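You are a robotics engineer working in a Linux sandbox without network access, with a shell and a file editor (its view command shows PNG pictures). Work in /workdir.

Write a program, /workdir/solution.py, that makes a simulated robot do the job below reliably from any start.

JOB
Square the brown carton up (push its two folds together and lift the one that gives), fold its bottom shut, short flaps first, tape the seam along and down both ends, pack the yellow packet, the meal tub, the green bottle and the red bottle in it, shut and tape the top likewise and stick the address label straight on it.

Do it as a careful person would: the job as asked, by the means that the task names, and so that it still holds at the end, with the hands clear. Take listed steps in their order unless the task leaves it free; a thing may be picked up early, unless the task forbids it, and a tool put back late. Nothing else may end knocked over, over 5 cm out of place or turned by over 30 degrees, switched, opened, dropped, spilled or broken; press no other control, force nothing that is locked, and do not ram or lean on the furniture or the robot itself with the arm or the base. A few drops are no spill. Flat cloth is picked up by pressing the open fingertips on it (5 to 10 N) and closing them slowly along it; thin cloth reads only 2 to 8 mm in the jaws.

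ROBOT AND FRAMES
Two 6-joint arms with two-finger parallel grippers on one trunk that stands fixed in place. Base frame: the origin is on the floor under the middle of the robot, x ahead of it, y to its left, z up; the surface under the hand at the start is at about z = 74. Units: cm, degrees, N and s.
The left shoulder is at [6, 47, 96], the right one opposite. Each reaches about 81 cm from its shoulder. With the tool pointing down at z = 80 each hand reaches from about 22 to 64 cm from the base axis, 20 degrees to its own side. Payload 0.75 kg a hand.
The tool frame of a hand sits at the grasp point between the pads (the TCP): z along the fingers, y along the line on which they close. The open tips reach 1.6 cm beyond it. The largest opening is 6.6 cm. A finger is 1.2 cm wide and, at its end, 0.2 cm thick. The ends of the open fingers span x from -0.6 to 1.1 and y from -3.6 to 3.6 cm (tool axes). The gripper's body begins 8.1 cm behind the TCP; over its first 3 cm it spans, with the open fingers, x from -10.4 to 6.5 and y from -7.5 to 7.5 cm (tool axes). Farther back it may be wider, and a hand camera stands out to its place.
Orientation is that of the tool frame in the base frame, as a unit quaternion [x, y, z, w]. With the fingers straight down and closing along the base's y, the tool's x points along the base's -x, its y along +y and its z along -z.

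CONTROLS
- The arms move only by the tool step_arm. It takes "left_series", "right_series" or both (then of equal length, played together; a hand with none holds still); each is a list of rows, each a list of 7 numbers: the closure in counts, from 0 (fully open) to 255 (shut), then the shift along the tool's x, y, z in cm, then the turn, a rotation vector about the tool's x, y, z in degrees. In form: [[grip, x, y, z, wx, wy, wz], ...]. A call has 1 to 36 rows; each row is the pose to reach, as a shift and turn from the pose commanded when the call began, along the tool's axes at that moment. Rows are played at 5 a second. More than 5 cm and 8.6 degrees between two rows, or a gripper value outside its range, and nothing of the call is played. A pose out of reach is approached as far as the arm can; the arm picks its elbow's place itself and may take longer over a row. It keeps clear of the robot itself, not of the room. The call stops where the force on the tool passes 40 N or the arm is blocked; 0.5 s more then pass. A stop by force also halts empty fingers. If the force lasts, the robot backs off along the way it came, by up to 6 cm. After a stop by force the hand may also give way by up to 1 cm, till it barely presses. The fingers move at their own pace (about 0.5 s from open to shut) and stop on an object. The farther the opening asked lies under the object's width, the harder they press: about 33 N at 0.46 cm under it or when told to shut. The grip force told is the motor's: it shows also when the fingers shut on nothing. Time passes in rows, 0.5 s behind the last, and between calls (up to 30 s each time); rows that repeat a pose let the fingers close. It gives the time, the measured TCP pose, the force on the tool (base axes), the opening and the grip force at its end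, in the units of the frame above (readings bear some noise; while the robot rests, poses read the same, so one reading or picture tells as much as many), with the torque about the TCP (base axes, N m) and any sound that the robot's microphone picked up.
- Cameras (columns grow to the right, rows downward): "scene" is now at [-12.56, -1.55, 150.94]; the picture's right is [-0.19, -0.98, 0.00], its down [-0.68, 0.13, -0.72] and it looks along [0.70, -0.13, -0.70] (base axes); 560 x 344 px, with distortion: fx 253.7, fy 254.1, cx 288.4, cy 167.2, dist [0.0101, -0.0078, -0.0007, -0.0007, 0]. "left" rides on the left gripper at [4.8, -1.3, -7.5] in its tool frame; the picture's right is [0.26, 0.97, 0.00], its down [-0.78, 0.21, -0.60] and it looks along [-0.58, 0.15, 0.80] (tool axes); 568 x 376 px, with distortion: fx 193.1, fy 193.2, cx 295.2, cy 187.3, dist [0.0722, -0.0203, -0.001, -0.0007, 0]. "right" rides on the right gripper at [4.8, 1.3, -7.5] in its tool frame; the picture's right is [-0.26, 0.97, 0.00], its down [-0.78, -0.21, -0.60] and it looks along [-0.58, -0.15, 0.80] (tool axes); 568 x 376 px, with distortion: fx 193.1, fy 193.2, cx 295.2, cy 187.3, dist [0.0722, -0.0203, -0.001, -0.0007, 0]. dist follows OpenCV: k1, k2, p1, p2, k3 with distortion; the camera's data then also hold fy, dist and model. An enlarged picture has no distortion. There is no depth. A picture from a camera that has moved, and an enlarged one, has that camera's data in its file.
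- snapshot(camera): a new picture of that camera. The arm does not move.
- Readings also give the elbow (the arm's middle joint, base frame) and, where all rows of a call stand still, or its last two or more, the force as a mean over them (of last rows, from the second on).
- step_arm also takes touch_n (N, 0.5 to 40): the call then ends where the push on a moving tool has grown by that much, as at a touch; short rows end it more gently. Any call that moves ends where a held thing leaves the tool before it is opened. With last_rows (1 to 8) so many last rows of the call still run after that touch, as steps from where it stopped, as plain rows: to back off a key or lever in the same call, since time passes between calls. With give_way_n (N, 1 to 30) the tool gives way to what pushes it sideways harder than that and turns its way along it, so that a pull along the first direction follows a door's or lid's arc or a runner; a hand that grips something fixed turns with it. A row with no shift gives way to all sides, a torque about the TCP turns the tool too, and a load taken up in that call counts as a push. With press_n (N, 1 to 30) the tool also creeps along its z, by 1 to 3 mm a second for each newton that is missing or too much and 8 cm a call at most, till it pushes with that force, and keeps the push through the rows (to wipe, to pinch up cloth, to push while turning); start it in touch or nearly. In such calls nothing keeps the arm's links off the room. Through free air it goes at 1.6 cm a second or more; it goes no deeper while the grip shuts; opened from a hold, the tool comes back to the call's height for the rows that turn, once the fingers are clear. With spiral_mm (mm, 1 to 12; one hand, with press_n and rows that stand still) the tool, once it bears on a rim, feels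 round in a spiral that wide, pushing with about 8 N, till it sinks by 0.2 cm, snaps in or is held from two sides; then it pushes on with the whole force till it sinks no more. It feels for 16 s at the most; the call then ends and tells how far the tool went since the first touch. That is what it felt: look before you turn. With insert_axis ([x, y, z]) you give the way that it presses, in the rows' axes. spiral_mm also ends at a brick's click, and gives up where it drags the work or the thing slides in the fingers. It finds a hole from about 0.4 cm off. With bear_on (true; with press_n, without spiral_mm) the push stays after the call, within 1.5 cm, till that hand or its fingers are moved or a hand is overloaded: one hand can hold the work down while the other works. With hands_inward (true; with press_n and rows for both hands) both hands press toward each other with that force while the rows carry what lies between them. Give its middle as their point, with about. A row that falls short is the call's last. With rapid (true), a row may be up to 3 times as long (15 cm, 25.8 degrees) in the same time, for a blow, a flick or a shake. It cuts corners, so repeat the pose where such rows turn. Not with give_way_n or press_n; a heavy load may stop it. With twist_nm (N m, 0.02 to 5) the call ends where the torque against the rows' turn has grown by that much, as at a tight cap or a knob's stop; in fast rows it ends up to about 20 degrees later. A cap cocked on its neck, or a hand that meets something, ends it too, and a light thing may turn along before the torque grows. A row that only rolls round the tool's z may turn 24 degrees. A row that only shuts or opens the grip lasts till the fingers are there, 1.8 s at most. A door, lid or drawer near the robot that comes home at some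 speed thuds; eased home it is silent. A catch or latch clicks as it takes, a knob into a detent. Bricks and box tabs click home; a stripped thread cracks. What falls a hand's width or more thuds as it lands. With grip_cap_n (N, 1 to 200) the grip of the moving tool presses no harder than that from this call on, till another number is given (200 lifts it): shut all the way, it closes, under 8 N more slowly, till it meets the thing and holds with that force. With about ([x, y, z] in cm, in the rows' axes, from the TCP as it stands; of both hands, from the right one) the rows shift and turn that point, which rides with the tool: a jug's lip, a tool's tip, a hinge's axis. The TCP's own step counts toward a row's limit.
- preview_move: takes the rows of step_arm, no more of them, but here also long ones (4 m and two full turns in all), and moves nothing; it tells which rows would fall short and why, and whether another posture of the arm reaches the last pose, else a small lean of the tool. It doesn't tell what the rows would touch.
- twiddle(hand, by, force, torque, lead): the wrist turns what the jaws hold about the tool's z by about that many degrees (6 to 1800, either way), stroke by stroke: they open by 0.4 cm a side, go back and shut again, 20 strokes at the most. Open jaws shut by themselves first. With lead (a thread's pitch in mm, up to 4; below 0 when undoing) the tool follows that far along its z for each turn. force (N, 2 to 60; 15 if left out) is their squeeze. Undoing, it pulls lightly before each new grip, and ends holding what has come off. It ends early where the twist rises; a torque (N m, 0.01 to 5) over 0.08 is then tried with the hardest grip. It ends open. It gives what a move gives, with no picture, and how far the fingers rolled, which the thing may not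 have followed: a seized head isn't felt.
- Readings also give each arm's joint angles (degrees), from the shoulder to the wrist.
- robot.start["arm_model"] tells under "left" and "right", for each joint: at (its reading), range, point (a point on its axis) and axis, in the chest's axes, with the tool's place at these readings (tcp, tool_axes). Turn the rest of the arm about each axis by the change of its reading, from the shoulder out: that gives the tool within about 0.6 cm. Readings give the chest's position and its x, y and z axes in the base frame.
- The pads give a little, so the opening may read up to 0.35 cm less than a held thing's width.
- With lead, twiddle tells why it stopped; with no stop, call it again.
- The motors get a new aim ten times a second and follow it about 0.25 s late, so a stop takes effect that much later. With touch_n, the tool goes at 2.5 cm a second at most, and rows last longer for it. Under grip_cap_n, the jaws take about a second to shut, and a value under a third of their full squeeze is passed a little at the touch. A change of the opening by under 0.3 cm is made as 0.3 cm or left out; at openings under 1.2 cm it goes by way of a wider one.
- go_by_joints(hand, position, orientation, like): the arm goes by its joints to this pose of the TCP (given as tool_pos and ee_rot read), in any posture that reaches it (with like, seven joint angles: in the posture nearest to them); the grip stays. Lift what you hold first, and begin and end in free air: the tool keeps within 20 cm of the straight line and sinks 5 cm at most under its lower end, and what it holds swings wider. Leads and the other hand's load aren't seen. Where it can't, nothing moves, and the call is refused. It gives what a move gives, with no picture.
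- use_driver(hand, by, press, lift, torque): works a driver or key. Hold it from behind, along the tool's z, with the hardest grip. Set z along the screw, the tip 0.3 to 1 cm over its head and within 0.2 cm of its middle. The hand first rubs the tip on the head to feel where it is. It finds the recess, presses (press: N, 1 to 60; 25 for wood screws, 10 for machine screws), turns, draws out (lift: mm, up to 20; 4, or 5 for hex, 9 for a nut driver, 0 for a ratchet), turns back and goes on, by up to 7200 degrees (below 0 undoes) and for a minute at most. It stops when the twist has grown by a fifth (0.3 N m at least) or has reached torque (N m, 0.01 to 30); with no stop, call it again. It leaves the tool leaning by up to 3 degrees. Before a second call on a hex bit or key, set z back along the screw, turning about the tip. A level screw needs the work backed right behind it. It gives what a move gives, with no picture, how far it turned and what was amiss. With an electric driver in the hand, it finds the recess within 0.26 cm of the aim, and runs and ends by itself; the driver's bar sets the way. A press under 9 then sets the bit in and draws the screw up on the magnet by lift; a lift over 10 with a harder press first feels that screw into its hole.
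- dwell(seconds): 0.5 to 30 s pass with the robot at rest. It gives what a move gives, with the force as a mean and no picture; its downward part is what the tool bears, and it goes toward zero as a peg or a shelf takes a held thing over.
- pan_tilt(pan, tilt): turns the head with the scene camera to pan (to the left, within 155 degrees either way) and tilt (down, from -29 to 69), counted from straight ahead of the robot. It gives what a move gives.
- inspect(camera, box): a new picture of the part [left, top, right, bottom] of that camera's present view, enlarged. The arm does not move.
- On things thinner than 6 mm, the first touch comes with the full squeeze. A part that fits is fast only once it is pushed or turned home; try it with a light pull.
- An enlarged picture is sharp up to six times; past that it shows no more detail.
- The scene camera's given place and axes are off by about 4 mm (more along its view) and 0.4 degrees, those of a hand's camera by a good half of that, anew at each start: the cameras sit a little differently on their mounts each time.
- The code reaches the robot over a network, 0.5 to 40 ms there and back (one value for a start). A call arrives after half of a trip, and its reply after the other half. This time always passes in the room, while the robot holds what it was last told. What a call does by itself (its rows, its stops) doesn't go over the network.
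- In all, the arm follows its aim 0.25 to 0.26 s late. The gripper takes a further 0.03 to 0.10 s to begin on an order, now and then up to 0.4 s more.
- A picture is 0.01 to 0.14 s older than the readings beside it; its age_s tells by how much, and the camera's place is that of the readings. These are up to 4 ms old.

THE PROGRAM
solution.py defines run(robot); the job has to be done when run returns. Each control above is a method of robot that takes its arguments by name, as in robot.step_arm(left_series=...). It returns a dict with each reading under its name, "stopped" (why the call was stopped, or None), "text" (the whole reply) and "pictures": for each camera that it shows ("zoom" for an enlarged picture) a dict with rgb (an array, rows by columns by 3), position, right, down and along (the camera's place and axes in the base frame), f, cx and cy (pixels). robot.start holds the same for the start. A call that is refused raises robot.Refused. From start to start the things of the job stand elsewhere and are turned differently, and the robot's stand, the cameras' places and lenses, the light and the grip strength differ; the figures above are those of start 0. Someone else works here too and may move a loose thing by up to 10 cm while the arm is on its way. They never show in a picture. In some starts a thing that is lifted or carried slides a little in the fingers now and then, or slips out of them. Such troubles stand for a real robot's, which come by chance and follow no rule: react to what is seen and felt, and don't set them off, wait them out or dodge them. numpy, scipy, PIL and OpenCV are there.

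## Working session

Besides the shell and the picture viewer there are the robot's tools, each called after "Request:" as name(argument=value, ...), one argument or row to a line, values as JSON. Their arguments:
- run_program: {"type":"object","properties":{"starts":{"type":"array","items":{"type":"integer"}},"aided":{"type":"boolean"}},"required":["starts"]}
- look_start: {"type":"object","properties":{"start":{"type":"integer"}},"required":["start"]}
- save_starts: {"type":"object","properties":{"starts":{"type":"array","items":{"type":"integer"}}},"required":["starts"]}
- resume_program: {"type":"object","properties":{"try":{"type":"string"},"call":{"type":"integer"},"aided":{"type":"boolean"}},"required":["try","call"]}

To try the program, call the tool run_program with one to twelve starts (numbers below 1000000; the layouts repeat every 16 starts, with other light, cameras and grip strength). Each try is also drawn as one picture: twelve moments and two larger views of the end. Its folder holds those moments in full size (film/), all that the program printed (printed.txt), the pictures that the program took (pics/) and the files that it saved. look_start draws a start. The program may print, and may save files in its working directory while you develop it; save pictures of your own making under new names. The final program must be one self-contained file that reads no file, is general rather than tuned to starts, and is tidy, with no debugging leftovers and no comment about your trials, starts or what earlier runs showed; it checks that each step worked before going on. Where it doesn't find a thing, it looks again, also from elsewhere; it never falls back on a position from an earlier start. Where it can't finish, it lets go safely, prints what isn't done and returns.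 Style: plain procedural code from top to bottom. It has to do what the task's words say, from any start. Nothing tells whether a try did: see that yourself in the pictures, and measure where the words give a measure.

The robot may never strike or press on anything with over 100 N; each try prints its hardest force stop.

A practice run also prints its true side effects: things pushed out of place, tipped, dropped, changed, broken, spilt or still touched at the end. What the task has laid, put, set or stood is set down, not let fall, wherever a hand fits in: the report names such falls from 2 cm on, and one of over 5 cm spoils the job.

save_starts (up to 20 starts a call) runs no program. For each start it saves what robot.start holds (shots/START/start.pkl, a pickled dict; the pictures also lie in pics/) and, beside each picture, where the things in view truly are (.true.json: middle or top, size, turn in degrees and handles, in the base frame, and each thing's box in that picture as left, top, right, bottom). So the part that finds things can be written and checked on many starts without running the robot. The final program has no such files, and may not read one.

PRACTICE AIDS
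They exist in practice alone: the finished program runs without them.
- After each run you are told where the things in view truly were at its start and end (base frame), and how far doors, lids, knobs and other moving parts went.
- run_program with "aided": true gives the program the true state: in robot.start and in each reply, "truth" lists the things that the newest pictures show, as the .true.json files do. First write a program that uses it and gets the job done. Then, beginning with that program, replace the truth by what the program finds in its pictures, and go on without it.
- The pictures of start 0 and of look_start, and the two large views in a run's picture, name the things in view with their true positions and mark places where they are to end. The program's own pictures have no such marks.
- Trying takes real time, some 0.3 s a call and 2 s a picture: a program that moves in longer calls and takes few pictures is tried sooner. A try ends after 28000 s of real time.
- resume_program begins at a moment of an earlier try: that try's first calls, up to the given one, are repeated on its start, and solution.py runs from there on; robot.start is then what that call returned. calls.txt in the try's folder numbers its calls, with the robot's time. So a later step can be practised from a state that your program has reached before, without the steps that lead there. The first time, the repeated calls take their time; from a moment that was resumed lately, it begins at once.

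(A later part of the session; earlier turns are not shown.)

```bash
cd /workdir && cat sol/a_base.py sol/b_cal.py
```

```text
"""Erects the carton, tapes its bottom, packs it, tapes its top and labels it.

A pose is (position, rotation matrix) of a TCP, in cm, in the base frame as
corrected by calibrate(). Angles are in degrees, forces in N.
"""
import itertools

import cv2
import numpy as np
from scipy.spatial import cKDTree
from scipy.spatial.transform import Rotation

X, Y, Z = np.eye(3)
TABLE = 74.0
HANDS = ('left', 'right')
SHOULDER = {'left': np.array([6., 47, 96]), 'right': np.array([6., -47, 96])}
MIRROR = {'left': np.array([-1, 1, 1, -1, 1, -1]), 'right': np.ones(6)}
UPPER_ARM, FOREARM, HAND, ELBOW_OFFSET, REACH = 30.58, 30.0, 19.97, 11.24, 59.6
JOINT_MIN = np.array([-174, -103, 3, -174, 0, -174])
JOINT_MAX = np.array([174, 69.5, 177, 174, 125, 174])
COMPLIANCE = np.array([.55, .22, .25, .73, 1.55, 5.5]) / 100    # degrees per N cm
FRICTION_LAG = np.array([.2, .5, .45, .1, .1, .25])
REST = np.array([-15, -20, 115, 0, 85, 0])
OPEN = 6.6
NO_LOAD = (0, (0, 0, 0))    # a held thing's weight, and its middle in the tool frame
DOWN = np.diag([-1., 1, -1])

ROBOT = []      # the robot, while run() runs
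STATE = {}      # newest readings, both arms' commands and what is known of the work


def require(condition, what):
    """Gives the job up unless the condition holds."""
    if not condition:
        raise RuntimeError(what)


# ---------------------------------------------------------------- geometry

def norm(v):
    return np.linalg.norm(v, axis=-1)


def unit(v):
    v = np.asarray(v, float)
    return v / norm(v)[..., None]


def turn(vector):
    return cv2.Rodrigues(np.radians(np.asarray(vector, float)))[0]


def turn_vector(matrix):
    return Rotation.from_matrix(matrix).as_rotvec(degrees=True)


def wrap(angle, period=360):
    return (angle + period / 2) % period - period / 2


def frame(z, x=None, y=None):
    """Tool axes with the fingers along z and the x or y axis as near as can be to the given one."""
    z = unit(z)
    x = np.cross(y, z) if x is None else np.asarray(x, float)
    x = unit(x - z * (x @ z))
    return np.c_[x, np.cross(z, x), z]


def lean(to_x, to_y, x=None, y=None):
    """Tool axes pointing down, the wrist leaning by these angles towards x and y."""
    return frame([-np.tan(np.radians(to_x)), -np.tan(np.radians(to_y)), -1], x, y)


def tip_at(point, axes):
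    return np.asarray(point, float) - axes @ [.25, 0, 1.6], axes


def shifted(pose, shift):
    return pose[0] + shift, pose[1]


def raised(pose, height):
    return shifted(pose, height * Z)


def backed(pose, distance):
    return shifted(pose, -distance * pose[1][:, 2])


def swung(pose, pivot, vector):
    rotation = turn(vector)
    return pivot + rotation @ (pose[0] - pivot), rotation @ pose[1]


def placed(points, pose):
    return pose[0] + np.asarray(points, float) @ pose[1].T


def arm_chain(hand, q):
    """The six joint axes, a point on each, and the tool pose."""
    waist = turn(q[0] * Z)
    fore = waist @ turn((q[1] + q[2]) * Y)
    rolled = fore @ turn(q[3] * Z)
    tool = rolled @ turn(q[4] * Y) @ turn(q[5] * Z)
    shoulder = SHOULDER[hand]
    elbow = shoulder + UPPER_ARM * waist @ turn((q[1] + ELBOW_OFFSET) * Y)[:, 2]
    wrist = elbow + FOREARM * fore[:, 2]
    axes = np.array([Z, waist[:, 1], waist[:, 1], fore[:, 2], rolled[:, 1], tool[:, 2]])
    points = np.array([shoulder, shoulder, elbow, wrist, wrist, wrist])
    return axes, points, (wrist + HAND * tool[:, 2], tool)


def pose_of(hand, q):
    return arm_chain(hand, q)[2]


def joints_of(hand, pose):
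    """Joint angles for a pose; the arm is stretched towards a pose that is too far."""
    wrist = pose[0] - HAND * pose[1][:, 2] - SHOULDER[hand]
    span = min(norm(wrist), UPPER_ARM + FOREARM - .15)
    slope = np.degrees(np.arctan2(norm(wrist[:2]), wrist[2]))
    spare = (UPPER_ARM ** 2 - FOREARM ** 2) / span
    upper = slope - np.degrees(np.arccos((span + spare) / (2 * UPPER_ARM))) - ELBOW_OFFSET
    fore = slope + np.degrees(np.arccos((span - spare) / (2 * FOREARM)))
    waist = np.degrees(np.arctan2(wrist[1], wrist[0]))
    m = (turn(waist * Z) @ turn(fore * Y)).T @ pose[1]
    bend = [np.arctan2(m[1, 2], m[0, 2]), np.arccos(np.clip(m[2, 2], -1, 1)), np.arctan2(m[2, 1], -m[2, 0])]
    return np.r_[waist, upper, fore - upper, np.degrees(bend)]


def within_reach(hand, pose):
    """The pose, leant towards the shoulder as far as the arm needs to reach it."""
    home, back = SHOULDER[hand] - pose[0], -pose[1][:, 2]
    widest = np.arccos(np.clip((home @ home + HAND ** 2 - REACH ** 2) / (2 * HAND * norm(home)), -1, 1))
    excess = np.degrees(np.arccos(np.clip(unit(home) @ back, -1, 1)) - widest)
    return swung(pose, pose[0], excess * unit(np.cross(back, home))) if excess > 0 else pose


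def reach_margin(hand, pose):
    """Degrees left to the nearest joint limit, to a straight elbow or to a straight wrist."""
    q = joints_of(hand, pose)
    return min((q - JOINT_MIN).min(), (JOINT_MAX - q).min(), q[2] - 30, q[4] - 15)


# ---------------------------------------------------------------- motion

def call(name, **arguments):
    reply = getattr(ROBOT[0], name)(**arguments)
    if 'left_tool_pos' in reply:
        STATE['read'] = {key: value for key, value in reply.items() if key != 'pictures'}
    STATE['heard'] += str(reply.get('heard') or '')
    return reply


def read_pose(hand):
    read = STATE['read']
    return np.array(read[hand + '_tool_pos']), Rotation.from_quat(read[hand + '_ee_rot']).as_matrix()


def corrected(hand, q, error):
    """True tool pose for motor angles q, given the joints' zero errors and the shoulder's shift."""
    return shifted(pose_of(hand, q + error[:6]), error[6:9])


def where(hand):
    return corrected(hand, joints_of(hand, read_pose(hand)), STATE[hand]['error'])


def gap(hand):
    return STATE['read'][hand + '_finger_gap']


def goal(hand):
    return STATE[hand]['goal']


def push(hand, force=(0, 0, 0), lever=(0, 0, 0)):
    """From the next move on the soft arm exerts this force, at the lever's end from the TCP."""
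    STATE[hand]['wrench'] = np.r_[force, np.cross(lever, force)]


def motor_angles(hand, pose):
    """What to command so that the tool, under its load, truly gets to the pose."""
    arm = STATE[hand]
    q = joints_of(hand, within_reach(hand, shifted(pose, arm['trim'] - arm['error'][6:9])))
    axes, points, _ = arm_chain(hand, q)
    torque = np.cross(axes, pose[0] - points) @ arm['wrench'][:3] + axes @ arm['wrench'][3:]
    torque += np.cross(axes, placed(arm['load'][1], pose) - points) @ Z * arm['load'][0]
    q = q - arm['error'][:6] + COMPLIANCE * torque
    arm['lead'] = np.clip(arm['lead'] + q - arm['motors'], -FRICTION_LAG, FRICTION_LAG)
    arm['motors'] = q
    return np.clip(q + arm['lead'], JOINT_MIN, JOINT_MAX)


def rows_between(hand, a, b):
    (p, r), (s, t) = pose_of(hand, a), pose_of(hand, b)
    return max(norm(s - p) / 4.4, norm(turn_vector(r.T @ t)) / 7.6, abs(b - a)[:6].max() / 14)


def split_rows(a, b):
    """Rows of motor angles from a to b, each short enough for the robot."""
    if max(rows_between(hand, a[hand], b[hand]) for hand in a) <= 1.1:
        return [b]
    middle = {hand: (a[hand] + b[hand]) / 2 for hand in a}
    return split_rows(a, middle) + split_rows(middle, b)


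def play(paths):
    """Plays equally long lists of (position, axes, opening); tells whether they ran to their end."""
    moving = list(paths)
    count = len(paths[moving[0]])
    paths = {hand: paths.get(hand, [goal(hand) + (STATE[hand]['gap'],)] * count) for hand in HANDS}
    rows = [{hand: np.r_[STATE[hand]['sent'], STATE[hand]['gap']] for hand in HANDS}]
    for k in range(count):
        row = {hand: np.r_[motor_angles(hand, path[k]), path[k][2]] for hand, path in paths.items()}
        rows += split_rows(rows[-1], row)
    rows = rows[1:]
    while rows:
        part, series = rows[:36], {}
        for hand in HANDS:
            origin, axes = pose_of(hand, STATE[hand]['sent'])
            series[hand + '_series'] = []
            for row in part:
                p, r = pose_of(hand, row[hand])
                closure = float(np.clip((OPEN - row[hand][6]) / OPEN * 255, 0, 255))
                series[hand + '_series'].append([closure, *(axes.T @ (p - origin)).tolist(),
                                                 *turn_vector(axes.T @ r).tolist()])
        stopped = call('step_arm', **series)['stopped']
        done = len(part)
        if stopped and 'row ' in stopped:
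            done = min(done, int(stopped.split('row ')[1].split()[0].strip(':,')))
        for hand in HANDS:
            STATE[hand]['gap'] = part[done - 1][hand][6]
            STATE[hand]['sent'] = joints_of(hand, read_pose(hand)) if stopped else part[-1][hand][:6]
        if stopped and 'left the tool' not in stopped:
            for hand in moving:
                STATE[hand].update(goal=where(hand), trim=np.zeros(3))
            return False
        rows = rows[done:] or (rows[-1:] if stopped and len(rows) > 1 else [])
    for hand in moving:
        STATE[hand]['goal'] = paths[hand][-1][:2]
    return True


def between(hand, a, b, shares):
    """Poses on the line from a to b; wide turns go the way that the wrist's joints allow."""
    qa, qb = joints_of(hand, a), joints_of(hand, b)
    vector = turn_vector(a[1].T @ b[1])
    wide = norm(vector) > 30 and abs(qb - qa)[3:].max() > 45
    return [(a[0] + (b[0] - a[0]) * t,
             pose_of(hand, qa + (qb - qa) * t)[1] if wide and t < 1 else a[1] @ turn(vector * t),
             a[2] + (b[2] - a[2]) * t) for t in shares]


def move(step=4., swing=7., wait=0, **ways):
    """Moves one or both hands through poses (each may carry an opening), step cm and swing degrees a row."""
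    ways = {hand: way if isinstance(way, list) else [way] for hand, way in ways.items()}
    paths = {hand: [goal(hand) + (STATE[hand]['gap'],)] for hand in ways}
    for k in range(max(map(len, ways.values()))):
        legs, count = {}, 1
        for hand, way in ways.items():
            start = paths[hand][-1]
            legs[hand] = start, (way[min(k, len(way) - 1)] + start[2:])[:3]
            rough = between(hand, *legs[hand], np.linspace(0, 1, 5))
            angle = sum(norm(turn_vector(a[1].T @ b[1])) for a, b in zip(rough, rough[1:]))
            count = max(count, int(np.ceil(max(norm(rough[-1][0] - start[0]) / step, angle / swing))))
        for hand in ways:
            paths[hand] += between(hand, *legs[hand], np.arange(1, count + 1) / count)
    return play({hand: path[1:] + path[-1:] * wait for hand, path in paths.items()})


def grip(**gaps):
    return move(wait=3, **{hand: goal(hand) + (opening,) for hand, opening in gaps.items()})


def correct(hand, axes=(1, 1, 1), limit=1.5, point=(0, 0, 0)):
    """Trims the coming moves by what a point of the tool now lags behind its goal."""
    lag = (placed(point, goal(hand)) - placed(point, where(hand))) * axes
    STATE[hand]['trim'] = np.clip(STATE[hand]['trim'] + .8 * lag, -limit, limit)
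    return norm(lag)


def settle(hand):
    if correct(hand) > .25:
        move(**{hand: goal(hand)})


def relax(*hands):
    for hand in hands:
        STATE[hand]['trim'] = np.zeros(3)
        push(hand)


def rest(*hands):
    """Takes hands that are clear of the work out of the head camera's view."""
    relax(*hands)
    move(**{hand: pose_of(hand, REST * MIRROR[hand]) + (OPEN,) for hand in hands})


def travel(hand, pose, over=None):
    """Moves a free hand to the pose, crossing the table no lower than the given height."""
    over = STATE['clear'] if over is None else over
    relax(hand)
    way = [shifted(end, (over - end[0][2]) * Z) for end in (goal(hand), pose) if end[0][2] < over]
    far = norm((goal(hand)[0] - pose[0])[:2]) > 12
    require(move(wait=1, **{hand: (way if far else []) + [pose]}), 'an arm met something on its way')


def withdraw(hand):
    travel(hand, shifted(goal(hand), max(STATE['clear'] - goal(hand)[0][2], 0) * Z))
    rest(hand)


def steer(steps, swing=5., down=.7):
    """Moves loaded hands through steps ({hand: pose}), making up for their lag after each."""
    for step in steps:
        move(1, swing, **step)
        for hand in step:
            correct(hand, limit=3)
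            STATE[hand]['trim'][2] = np.clip(STATE[hand]['trim'][2], -down, 1.5)


def begin(robot):
    ROBOT[:] = [robot]
    STATE.clear()
    STATE.update(read=robot.start, heard='', clear=TABLE + 14, scene_error=np.zeros(6))
    for hand in HANDS:
        q = joints_of(hand, read_pose(hand))
        STATE[hand] = dict(goal=read_pose(hand), gap=OPEN, sent=q, motors=q, lead=np.zeros(6),
                           error=np.zeros(15), load=NO_LOAD)
        relax(hand)


# ---------------------------------------------------------------- cameras and calibration

PAN, TILT = -15, 48
SURVEY = {
    'left': [[18, -12, 123, 41, 43, -128], [23, 3, 108, 63, 68, -97], [17, 21, 115, 89, 95, -16],
             [15, 38, 95, 81, 104, -20], [32, 42, 51, 56, 65, 117], [60, 45, 46, -7, 74, 55],
             [64, 37, 63, -24, 92, 10], [66, 37, 71, -76, 70, -52], [69, 26, 91, -71, 49, -124]],
    'right': [[49, 39, 48, 17, 88, 72], [64, 47, 49, -32, 82, 100], [67, 40, 61, -29, 88, 49],
              [66, 44, 57, -60, 106, -72], [66, 32, 89, -81, 80, -102], [27, 20, 65, 16, 91, -95],
              [20, 5, 111, 35, 51, -93], [16, -6, 124, 81, 52, 3], [26, 7, 114, 88, 39, 78]]}
# Usual sizes of the errors: per arm its joint zeros, shoulder and camera mount; then the head camera.
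ERROR_SIZES = np.array(([1.2, .5, .5, 3, 3, 3] + [.7] * 3 + [.15] * 6) * 2 + [.5] * 3 + [.35] * 3)


def camera_pose(view, error):
    if view['hand']:
        position, axes = corrected(view['hand'], view['joints'], error)
        return position + axes @ (view['mount'][0] + error[9:12]), axes @ turn(error[12:]) @ view['mount'][1]
    return view['mount'][0] + error[:3], turn(error[3:]) @ view['mount'][1]


def make_view(picture, hand=None):
    """A picture with its lens and its camera's corrected pose."""
    mount = np.array(picture['position']), np.c_[picture['right'], picture['down'], picture['along']]
    lens = np.array([[picture['f'], 0, picture['cx'] - .5],
                     [0, picture.get('fy', picture['f']), picture['cy'] - .5], [0, 0, 1]])
    view = dict(rgb=np.asarray(picture['rgb'], np.uint8), hand=hand, mount=mount, lens=lens,
                dist=np.array(picture.get('dist', np.zeros(5)), float))
    if hand:
        tool = read_pose(hand)
        view.update(joints=joints_of(hand, tool), mount=(tool[1].T @ (mount[0] - tool[0]), tool[1].T @ mount[1]))
    view['pose'] = camera_pose(view, STATE[hand]['error'] if hand else STATE['scene_error'])
    return view


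def snapshot(camera):
    view = make_view(call('snapshot', camera=camera)['pictures'][camera], camera if camera in HANDS else None)
    if camera == 'scene':
        STATE['head'] = dict(view, rgb=None, size=view['rgb'].shape[1::-1], pose=view['mount'])
    return view


def zoom(point, half_width):
    """Enlarged head picture of what lies within half_width cm of the point."""
    head = STATE['head']
    size = np.array(head['size'])
    depth = (np.asarray(point) - head['pose'][0]) @ head['pose'][1][:, 2]
    half = min(half_width * head['lens'][0, 0] / depth / size[0], .5) * size
    middle = np.clip(project(head, point), half, size - half)
    box = [int(v) for v in np.r_[middle - half, middle + half]]
    return make_view(call('inspect', camera='scene', box=box)['pictures']['zoom'])


def project(view, points):
    d = (np.asarray(points, float) - view['pose'][0]) @ view['pose'][1]
    xy = d[..., :2] / np.maximum(d[..., 2:], .5)
    r2 = np.minimum((xy * xy).sum(-1, keepdims=True), 3.5)
    xy = xy * (1 + view['dist'][0] * r2 + view['dist'][1] * r2 * r2)
    skew = view['dist'][[3, 2]]
    xy = xy + 2 * xy * (xy @ skew)[..., None] + r2 * skew
    return xy * np.diag(view['lens'])[:2] + view['lens'][:2, 2]


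def sight_lines(view, pixels):
    """Unit directions through pixels, in the camera's own axes."""
    xy = cv2.undistortPoints(np.array(pixels, float).reshape(-1, 1, 2), view['lens'], view['dist'])[:, 0]
    return unit(np.c_[xy, np.ones(len(xy))])


def common_features(views):
    """Spots that two views share: both views' numbers and both sight lines."""
    found = []
    for view in views:
        grey = 255 * (cv2.cvtColor(view['rgb'], cv2.COLOR_RGB2GRAY) / 255) ** .6
        spots, looks = cv2.SIFT_create(1200, contrastThreshold=.015).detectAndCompute(grey.astype(np.uint8), None)
        pixels = np.array([spot.pt for spot in spots]) - .25
        found.append((pixels, sight_lines(view, pixels), np.sqrt(looks / looks.sum(1, keepdims=True))))
    pairs = []
    for i, j in itertools.combinations(range(len(views)), 2):
        if not (views[i]['hand'] or views[j]['hand']):
            continue
        unlike = 1 - found[i][2] @ found[j][2].T
        best, own = unlike.argmin(1), np.arange(len(unlike))
        first, second = np.partition(unlike, 1, axis=1)[:, :2].T
        on_fingers = norm(found[i][0] - found[j][0][best]) < 4
        k = own[(first < .64 * second) & (unlike.argmin(0)[best] == own) & ~on_fingers]
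        pairs.append((np.full(len(k), i), np.full(len(k), j), found[i][1][k], found[j][1][best[k]]))
    return [np.concatenate(column) for column in zip(*pairs)]


def feature_lines(views, features, errors):
    """For each shared spot the first camera's place, the way to the second, and both sight lines."""
    parts = {'left': errors[:15], 'right': errors[15:30], None: errors[30:]}
    places, axes = map(np.array, zip(*[camera_pose(view, parts[view['hand']]) for view in views]))
    i, j, a, b = features
    return places[i], places[j] - places[i], np.einsum('nij,nj->ni', axes[i], a), np.einsum('nij,nj->ni', axes[j], b)


def feature_misses(views, features, errors):
    """By how many pixels the two sight lines of each spot miss each other."""
    _, way, a, b = feature_lines(views, features, errors)
    across_a, across_b = np.cross(way, a), np.cross(way, b)
    return 193 * (across_a * b).sum(1) / np.sqrt((across_a ** 2 + across_b ** 2).sum(1))


def solve_errors(views):
    """The errors of arms and cameras that make the sight lines meet, and the flat carton lie on the table."""
    features = common_features(views)
    errors = np.zeros(len(ERROR_SIZES))
    for scale in (20, 14, 10, 7, 5, 4, 3, 2.5, 2, 1.6, 1.3, 1, 1):
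        misses = feature_misses(views, features, errors)
        slopes = np.stack([feature_misses(views, features, errors + 1e-3 * e) - misses
                           for e in np.eye(len(errors))], 1) / 1e-3
        change = np.zeros(len(errors))
        for _ in range(8):
            weights = (scale + (misses + slopes @ change) ** 2 / scale) ** -2
            change = -np.linalg.solve(slopes.T * weights @ slopes + np.diag(ERROR_SIZES ** -2),
                                      slopes.T @ (weights * misses) + errors / ERROR_SIZES ** 2)
        errors += change
    place, way, a, b = feature_lines(views, features, errors)
    normal = np.cross(a, b)
    spots = place + a * ((np.cross(way, b) * normal).sum(1) / (norm(normal) ** 2 + 1e-9))[:, None]
    good = (abs(feature_misses(views, features, errors)) < 1) & (norm(normal) > .2)
    heights = spots[good & (abs(spots - [48, -15, TABLE + 1]) < [16, 22, 2.5]).all(1), 2]
    require(len(heights) > 20, 'the cameras could not be calibrated')
    commonest = heights[(abs(heights - heights[:, None]) < .2).sum(1).argmax()]
    errors[[8, 23, 32]] += TABLE + 1.12 - np.median(heights[abs(heights - commonest) < .4])
    return errors


def calibrate():
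    """Looks at the table from many postures to learn where hands and cameras truly are."""
    call('pan_tilt', pan=PAN, tilt=TILT)
    rest(*HANDS)
    views = [snapshot('scene'), zoom([48, -13, 75], 27), zoom([76, -10, 82], 30), zoom([50, 18, 77], 27)]
    for hand in HANDS:
        for q in SURVEY[hand]:
            move(wait=2, **{hand: pose_of(hand, q * MIRROR[hand])})
            views.append(snapshot(hand))
        rest(hand)
    errors = solve_errors(views)
    STATE['left']['error'], STATE['right']['error'], STATE['scene_error'] = np.split(errors, [15, 30])
```

```bash
cd /workdir && cat sol/c_see.py sol/d_carton.py sol/e_flaps.py
```

```text
# ---------------------------------------------------------------- finding things

def block(xs, ys, zs):
    return np.array(list(itertools.product(xs, ys, zs)), float)


def drum(*rings, middle=(0, 0)):
    """Points on rings given as (radius, height)."""
    return np.array([[middle[0] + r * np.cos(a), middle[1] + r * np.sin(a), z]
                     for r, z in rings for a in np.arange(20) * np.pi / 10])


def bottle(colour):
    return [(colour, drum((2.1, 0), (2.1, 5.8), (1.2, 7))), ('any', drum((2.1, 1.4), (2.1, 3.9))),
            (colour, drum((2.1, 3.9), (2.1, 5.8), (1.2, 7))), ('white', drum((1.2, 7.1), (1.2, 8.5)))]


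# Coloured convex parts, painted in this order, about the middle of each thing's footprint.
SHAPES = {
    'yellow packet': [('any', block((-3.75, 3.75), (-2.25, 2.25), (0, 3.5))),
                      ('yellow', block((-3.75, 3.75), (-2.25, 2.25), (3.5,)))],
    'meal tub': [('any', drum((2.6, 0), (2.6, 3.5))), ('blue', drum((2.75, 3.5), (2.75, 4.5)))],
    'green bottle': bottle('green'),
    'red bottle': bottle('red'),
    'label': [('dark', block((-2.8, 8.4), (-6, 6), (0, 7.4))), ('white', block((-5.7, 5.7), (-3.8, 3.8), (7.5,)))],
    'flat carton': [('card', block((-12.6, 12.6), (-37.1, .1), (.2, 1)))],
    'tape gun': [('tape', drum((5.35, .5), (5.35, 5.3), middle=(3.7, .9))),
                 ('red', drum((3.6, 5.3), middle=(3.7, .9))),
                 ('red', block((-15.2, -2.6), (-2.7, -.7), (1.3, 4.5)))]}
YAWS = {'yellow packet': range(0, 180, 30), 'label': range(-60, 61, 15), 'flat carton': range(-60, 61, 10),
        'tape gun': range(-90, 91, 12)}
LONG, SHORT, DEEP, FLAP, BOARD = 22., 15., 9.8, 7.5, .35


def colour_masks(view):
    if 'masks' not in view:
        rgb = cv2.GaussianBlur(view['rgb'].astype(np.float32), (0, 0), .8) + 2
        red, blue, light = np.log(rgb[..., 0] / rgb[..., 1]), np.log(rgb[..., 2] / rgb[..., 1]), rgb.max(2)
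        table = (red < -.06) & (red > -.45) & (blue < -.15)
        grey = (abs(red) < .22) & (blue > red - .62) & (blue < .25) & ~table
        white = grey & (light > 1.25 * (np.median(light[table]) if table.sum() > 500 else 85))
        view['masks'] = dict(
            table=table, white=white, dark=(grey & ~white) | (light < 18), any=~table,
            card=(red > .17) & (red < .7) & (blue < -.33) & (blue > -.75 - red) & (light > 18) & ~grey,
            tape=(red > .42) & (red < .9) & (blue < -.65 - red),
            yellow=(red > .1) & (red < .47) & (blue < -1.05) & (light > 70),
            red=red > .9, blue=(blue > .3) & (red < -.3), green=(red < -.45) & (blue < -.1))
    return view['masks']


def colour_score(view, colour):
    """Per pixel, how well it agrees with a part of this colour; dark pixels may be an arm in the way."""
    masks = colour_masks(view)
    if colour == 'any':
        return np.where(masks['table'], -.5, .2).astype(np.float32)
    return np.select([masks[colour], masks['dark'], masks['table']], [1, -.1, -1], -.5).astype(np.float32)


def agreement(view, parts):
    """Sum of the pixel scores under the painted parts, and the number of these pixels."""
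    scores = view.setdefault('scores', {})
    colours = list({colour: 0 for colour, _ in parts})
    canvas = np.zeros(view['rgb'].shape[:2], np.uint8)
    for colour, points in parts:
        outline = cv2.convexHull(np.rint(project(view, points) * 16).astype(np.int32))
        cv2.fillConvexPoly(canvas, outline, colours.index(colour) + 1, cv2.LINE_8, 4)
    left, top, width, height = cv2.boundingRect(canvas)
    window = np.s_[top:top + height, left:left + width]
    for colour in set(colours) - set(scores):
        scores[colour] = colour_score(view, colour)
    total = sum(scores[colour][window][canvas[window] == k + 1].sum() for k, colour in enumerate(colours))
    return float(total), cv2.countNonZero(canvas)


def fit(views, model, start, steps, doubt=0.):
    """The model's numbers that best explain the pictures, and the mean pixel score (1 at best).

    Leaving the start by a step has to gain more than the doubt, in pixels.
    """
    def score(numbers):
        parts = model(numbers)
        stray = (numbers - start) / np.maximum(steps, 1e-6)
        return np.sum([agreement(view, parts) for view in views], 0) - [doubt * stray @ stray, 0]

    best = np.array(start, float)
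    top = score(best)
    chance = np.random.default_rng(0)
    for size in .62 ** np.arange(9):
        for directions in np.eye(len(best)), np.linalg.qr(chance.normal(size=(len(best),) * 2))[0]:
            for stride in np.r_[directions, -directions] * steps * size:
                for _ in range(6):
                    trial = score(best + stride)
                    if trial[0] <= top[0]:
                        break
                    best, top = best + stride, trial
    return best, top[0] / max(top[1], 1)


def on_table(place):
    return np.array([place[0], place[1], TABLE]), turn(place[2] * Z)


def standing(shape, place):
    return [(colour, placed(points, on_table(place))) for colour, points in shape]


def search(view, name, middle, span):
    """Best place (x, y, yaw) of a thing within span of the middle, and its score."""
    shape, yaws = SHAPES[name], YAWS.get(name, [0])
    grid = block(*[np.arange(m - s, m + s + .1, .8) for m, s in zip(middle, span)], (0,))
    chance = np.random.default_rng(0)
    probes = [(colour, chance.dirichlet([2 / len(points)] * len(points), 40) @ points)
              for colour, points in shape if colour != 'any']
    trials = []
    for yaw in yaws:
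        total = np.zeros(len(grid))
        for colour, points in standing(probes, (0, 0, yaw)):
            pixels = project(view, grid[:, None] + points).astype(np.float32)
            hits = cv2.remap(colour_masks(view)[colour].astype(np.float32), pixels, None, cv2.INTER_NEAREST)
            total += np.log(hits.mean(1) + .05)
        place = np.r_[grid[total.argmax(), :2], yaw]
        trials.append((agreement(view, standing(shape, place))[0], tuple(place)))
    return fit([view], lambda place: standing(shape, place), max(trials)[1], [1.5, 1.5, 8 * (len(yaws) > 1)])


def lying_carton(place):
    """The unfolded carton on its side, from its left fold's (x, y, yaw) and the angle at that fold."""
    up = SHORT * np.array([0, -np.cos(np.radians(place[3])), np.sin(np.radians(place[3]))])
    corners = np.array([0 * Y, -LONG * Y, up - LONG * Y, up]) + BOARD * Z
    parts = []
    for k, half in enumerate(DEEP / 2 + FLAP + np.array([.4, 0, .4, 0])):
        edge = corners[[k, (k + 1) % 4]]
        edge = edge + BOARD * unit(np.cross(X, edge[1] - edge[0]))
        parts.append(('card', np.r_[edge - half * X, edge + half * X]))
    return standing(parts, place)


def upright_carton(numbers, height):
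    """The carton with its upper short creases at this height: x, y, yaw, skew, far, left, near, right flap."""
    skew = np.radians(numbers[3])
    across = SHORT / 2 * np.array([np.sin(skew), np.cos(skew), 0])
    corners = np.array([a * LONG / 2 * X + b * across for a, b in ((1, -1), (1, 1), (-1, 1), (-1, -1))])
    parts = []
    for k, fold in enumerate(np.radians(np.clip(numbers[4:], -80, 90))):
        edge = corners[[k, (k + 1) % 4]]
        outward = unit(np.cross(edge[1] - edge[0], Z))
        foot = edge + BOARD * outward
        crease = foot + (height - TABLE + .4 * (k % 2)) * Z
        parts.append(('card', np.r_[foot + .6 * (1 - k % 2) * Z, crease]))
        parts.append(('card', np.r_[crease, crease + FLAP * (np.cos(fold) * Z - np.sin(fold) * outward)]))
    return standing(parts, numbers)


def find(name):
    """Place of a thing on the table, by the head camera; turns the head if it is not seen at once."""
    for pan in (PAN, PAN + 30, PAN - 30):
        if pan != PAN:
            call('pan_tilt', pan=pan, tilt=TILT)
        place, _ = search(snapshot('scene'), name, (47, -21), (24, 60))
        size = max(norm(points).max() for _, points in SHAPES[name])
        view = zoom(placed(SHAPES[name][0][1].mean(0), on_table(place)), min(12 + size, 29))
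        place, score = fit([view], lambda p: standing(SHAPES[name], p), place, [1, 1, 4 * (name in YAWS)])
        if pan != PAN:
            call('pan_tilt', pan=PAN, tilt=TILT)
            snapshot('scene')
        if score > .2:
            return place
    require(False, f'the {name} was not found')


def hover(hand, name, pose_over):
    """Brings the hand to pose_over(place) and returns the place once the hand's camera confirms it."""
    place = find(name)
    for _ in range(6):
        travel(hand, pose_over(place))
        seen, score = search(snapshot(hand), name, place[:2], (13, 13))
        if score < .2:
            withdraw(hand)
            seen = find(name)
        elif norm(seen[:2] - place[:2]) < 1.5 and abs(wrap(seen[2] - place[2], 180)) < 15:
            return seen
        place = seen
    require(False, f'the {name} could not be approached')


def see_lying(guess):
    view = zoom(placed([0, -15, 7], on_table(guess)), 32)
    return max((fit([view], lying_carton, np.r_[guess[:3], angle], [2, 4, 5, 10]) for angle in (2, 85)),
               key=lambda found: agreement(view, lying_carton(found[0]))[0])[0]


def see_box(flaps=None, steps=(1.5, 1.5, 5, 4)):
    """Updates the standing carton's place; its flaps are about as given (far, left, near, right)."""
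    box, height = STATE['box'], STATE['height']
    view = zoom([box[0], box[1], (TABLE + height) / 2 + 3], 32)
    start = np.r_[box[:4], box[4:] if flaps is None else flaps]
    start, _ = fit([view], lambda n: upright_carton(n, height), start, [*steps, 0, 0, 0, 0])
    STATE['box'], score = fit([view], lambda n: upright_carton(n, height), start, [.5, .5, 2, steps[3] / 2, 6, 6, 6, 6], 12)
    require(score > .3, 'the carton is not standing as it should')


def box_frame():
    """Origin in the middle between the upper short creases, x along the seam."""
    return shifted(on_table(STATE['box']), (STATE['height'] - TABLE) * Z)


def on_box(point, axes):
    """Pose with the fingertips at a point of the box frame, the axes given in that frame too."""
    return tip_at(placed(point, box_frame()), box_frame()[1] @ axes)


# ---------------------------------------------------------------- squaring the carton up

FOLD_SPOT = np.array([44, -7, 0])       # where the flat carton's left fold is brought: x, y, yaw
BOX_SPOT = np.array([43, -9, -3])       # where the carton stands to be shut and taped


def carried(pose, place, target):
    """The pose after what lies at place (x, y, yaw) has been moved to the target."""
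    origin = on_table(place)[0]
    return shifted(swung(pose, origin, (target[2] - place[2]) * Z), on_table(target)[0] - origin)


def slide_flat_carton():
    """Slides the flat carton to where both hands have room at its folds, and returns its place."""
    for _ in range(4):
        place = find('flat carton')
        if (abs(place - FOLD_SPOT) < [2.5, 2.5, 7]).all():
            return place
        spot = tip_at(placed([0, -18.5, 1.1], on_table(place)), turn(place[2] * Z) @ DOWN)
        travel('right', raised(spot, 3) + (OPEN,))
        move(1, right=spot)
        push('right', -8 * Z)
        move(wait=1, right=spot)
        move(1.2, 2, right=carried(spot, place, FOLD_SPOT + .1 * (FOLD_SPOT - place)))
        relax('right')
        move(1, right=raised(where('right'), 3))
        withdraw('right')
    require(False, 'the flat carton could not be slid into place')


def right_fold(place, angle, radius=SHORT, up=.3):
    """Right fingertips in the right fold, with the wall under it at this angle."""
    point = -LONG * Y + turn(-angle * X) @ [0, -radius, 0] + up * Z
    return tip_at(placed(point, on_table(place)), turn(place[2] * Z) @ lean(0, -30, y=-X))


def roll_fold(place, angles, inward, down, **left):
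    """Takes the right fold through the angles, pressing along its wall and downward."""
    force = turn(place[2] * Z) @ turn(-np.mean(angles) * X) @ Y * inward - down * Z
    push('right', force)
    if left:
        push('left', -1.1 * force * [1, 1, 0] - [0, 1, 3])
    move(1.6, right=[right_fold(place, angle) for angle in angles], **left)


def open_carton(place):
    """Pushes the two folds together and lifts the right one until the walls stand upright."""
    def left(out, up):
        return tip_at(placed([0, out, up], on_table(place)), turn(place[2] * Z) @ lean(-12, 40, x=-X))

    move(left=[left(0, 18) + (0,), left(1.5, 3)],
         right=[right_fold(place, 0, 17, 18) + (OPEN,), right_fold(place, 0, 17, 3)])
    for hand in HANDS:
        correct(hand)
    move(1, left=left(1.5, 0), right=right_fold(place, 0, 17, .1))
    for angles in (0, 0, 0), (4, 8, 12, 16, 20), (25, 30, 35, 40), (46, 52, 58, 64), (70, 76, 82), (87, 92):
        roll_fold(place, angles, np.interp(angles[0], [0, 70], [13, 8]), 0, left=left(0, 0))
    relax('left')
    move(2, left=[left(2, 1), left(8, 20)])
    rest('left')


def overbend_walls(place, seconds):
    """Holds the walls far past square for a while, since the creases spring back, and lets them go."""
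    for angles in (98, 104, 110), (116, 122), (128, 133, 137):
        roll_fold(place, angles, 4, 5)
    call('dwell', seconds=seconds)
    roll_fold(place, range(132, 99, -3), 3, 5)
    roll_fold(place, range(99, 93, -1), 3, 0)
    relax('right')
    move(.3, right=right_fold(place, 92, 17))
    move(right=right_fold(place, 80, 21))
    rest('right')


def square_up():
    """Turns the flat carton into a square tube that lies on its side, and returns its place."""
    place = slide_flat_carton()
    open_carton(place)
    seconds = 24
    for _ in range(4):
        overbend_walls(place, seconds)
        place = see_lying(place)
        tr(place)
        if place[3] > 88.5:
            break
        require(place[3] > 20, 'the carton did not open')
        seconds = float(np.clip(3 * (91 - place[3]), 5, 25))
        travel('right', right_fold(place, place[3] - 10, 18), TABLE + 22)
        move(1, right=right_fold(place, place[3] - 10, 15.2))
        settle('right')
        for angle in np.arange(place[3] - 6, 93, 6):
            roll_fold(place, angle + np.arange(3) * 2, 7 * (angle > place[3]), 0)
    return place


def stand_up(place):
    """Takes the lying tube by its upper sheet and stands it on its top flaps."""
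    table, angle = on_table(place), np.radians(place[3])
    pinch = (placed([-1.4 - DEEP / 2, -LONG / 2 - SHORT * np.cos(angle), SHORT * np.sin(angle) + .55], table),
             table[1] @ frame(X, x=-Y))
    travel('right', shifted(backed(pinch, 10), [0, -8, 10]) + (5,))
    move(right=backed(pinch, 10))
    settle('right')
    move(2, right=pinch)
    grip(right=0)
    if gap('right') < .15:
        grip(right=5)
        move(2, right=backed(pinch, 10))
        withdraw('right')
        return False
    standing_at = placed([0, -SHORT / 2, DEEP + FLAP + 1.8], on_table(BOX_SPOT))

    def lifted(share):
        pitch = np.radians(90 * share)
        point = pinch[0] + share * (np.r_[BOX_SPOT[:2] + [8, -6], 0] - pinch[0])
        point[2] = TABLE + 15.6 * np.cos(pitch) + 17.3 * np.sin(pitch) + 3
        return point, turn(place[2] * (1 - share) * Z) @ turn(90 * share * Y) @ frame(X, x=-Y)

    way = [lifted(share) for share in np.linspace(0, 1, 13)]
    middle = np.r_[BOX_SPOT[:2] + [.5, -6], 0]
    way += [swung(way[-1], middle, -yaw * Z) for yaw in range(6, 91, 6)]
    down = standing_at, turn(BOX_SPOT[2] * Z) @ DOWN
    move(right=way + [raised(down, 2)], wait=1)
    correct('right')
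    move(.5, right=down, wait=1)
    tr()
    grip(right=3)
    move(2, right=raised(down, 12))
    STATE.update(box=np.r_[BOX_SPOT, 0, 0, 0, 0, 0], height=TABLE + 17.8, clear=TABLE + 29)
    rest('right')
    see_box()
    return True


# ---------------------------------------------------------------- folding flaps

def about_crease(pose, point, vector):
    """The pose turned about a crease; point and turn are given in the box frame."""
    return swung(pose, placed(point, box_frame()), box_frame()[1] @ vector)


def flap_point(angle, radius):
    """How far in and how high a fingertip is that folds a flap; it starts near the flap's edge."""
    radius = np.interp(angle, [-20, 0, 45, 80], [6.6, 6.3, radius + .8, radius])
    return radius * np.sin(np.radians(angle)), radius * np.cos(np.radians(angle))


def crease_short_flap(end):
    """Pinches the far (1) or near (-1) short flap and bends it in, since a new crease is stiff."""
    def at(height):
        pose = on_box([end * (LONG + BOARD) / 2, 3.4, height], lean(0, -24, x=-Y))
        return about_crease(pose, end * LONG / 2 * X, -STATE['box'][3] * Z)

    travel('right', backed(at(4.8), 5.5) + (4.5,))
    settle('right')
    move(1.5, right=at(4.8))
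    grip(right=0)
    bends = [about_crease(at(4.8), end * LONG / 2 * X, -end * angle * Y) for angle in range(5, 51, 5)]
    move(right=bends + bends[:3:-1])
    grip(right=4.5)
    move(2, right=backed(goal('right'), 7))


def shut_flaps():
    """Folds the short flaps, then the long ones; the left hand is left holding them down."""
    for end in (1, -1):
        crease_short_flap(end)
        withdraw('right')
        see_box([20, 0, 10 - 10 * end, 0])
    mark('creased')

    def near(angle, side=5.8, up=0.):
        inward, height = flap_point(angle, 4.5)
        return on_box([inward - LONG / 2, side, height + up], lean(-55, 0, x=-X))

    def far(angle, side=2., up=0.):
        inward, height = flap_point(angle, 4.5)
        return on_box([LONG / 2 - inward, side, height + up], lean(0, np.interp(angle, [35, 80], [-36, -14]), x=-Y))

    move(left=near(-20, up=4) + (OPEN,), right=far(-20, up=3) + (0,))
    steer([dict(left=near(-5), right=far(-5))])
    move(left=[near(angle) for angle in range(0, 96, 5)], right=[far(angle) for angle in range(0, 96, 5)])
    sh('95'); tr()
    move(1, right=far(95, 1))
    see_box([90, 0, 85, 0])
    move(.3, wait=2, left=near(93, (SHORT + BOARD) / 2) + (0,))
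    corner = goal('left')
    push('left', -5 * Z)
    move(left=[about_crease(corner, [0, SHORT / 2, .4], angle * X) for angle in range(4, 49, 4)])
    sh('48'); tr()

    def right_flap(angle, up=0.):
        inward, height = flap_point(angle, 5.3)
        return on_box([1.5, inward - SHORT / 2, height + .4 + up], lean(15, -20, x=-Y))

    relax('right')
    move(right=[far(60, -1, 8), right_flap(-28, 4) + (5,)])
    see_box([90, 45, 85, 0])
    move(2, right=right_flap(-25))
    hold = where('left')[0], goal('left')[1]
    for a in ((-8, 0, 10, 20), (30, 40, 50), (62, 75, 88)):
        steer([dict(left=hold, right=right_flap(angle)) for angle in a])
    push('right', -7 * Z)
    move(right=right_flap(88))
    see_box([90, 45, 90, 90])
    corner = where('left')[0], goal('left')[1]
    relax('left')
    move(left=[about_crease(corner, [0, SHORT / 2, .4], -angle * X) for angle in range(4, 29, 4)])
    grip(left=3.5)
    move(1.5, left=backed(goal('left'), 11))

    def left_flap(angle, up=0., back=0.):
        inward, height = flap_point(angle, 5)
        return on_box([-5 - back, SHORT / 2 - inward - 2.7, height + .4 + up], lean(-40, 30, x=[-1, .7, 0]))

    move(left=left_flap(-20, 6, 10) + (OPEN,))
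    see_box([90, 22, 90, 90])
    move(left=[left_flap(5, 5), left_flap(5)])
    steer([dict(left=left_flap(angle)) for angle in (20, 35, 50, 65, 80, 88)])
    push('left', -9 * Z)
    move(left=left_flap(88))
    sh('held'); tr()
    relax('right')
    move(2, right=raised(where('right'), 6))
    withdraw('right')
    see_box([90] * 4)
```

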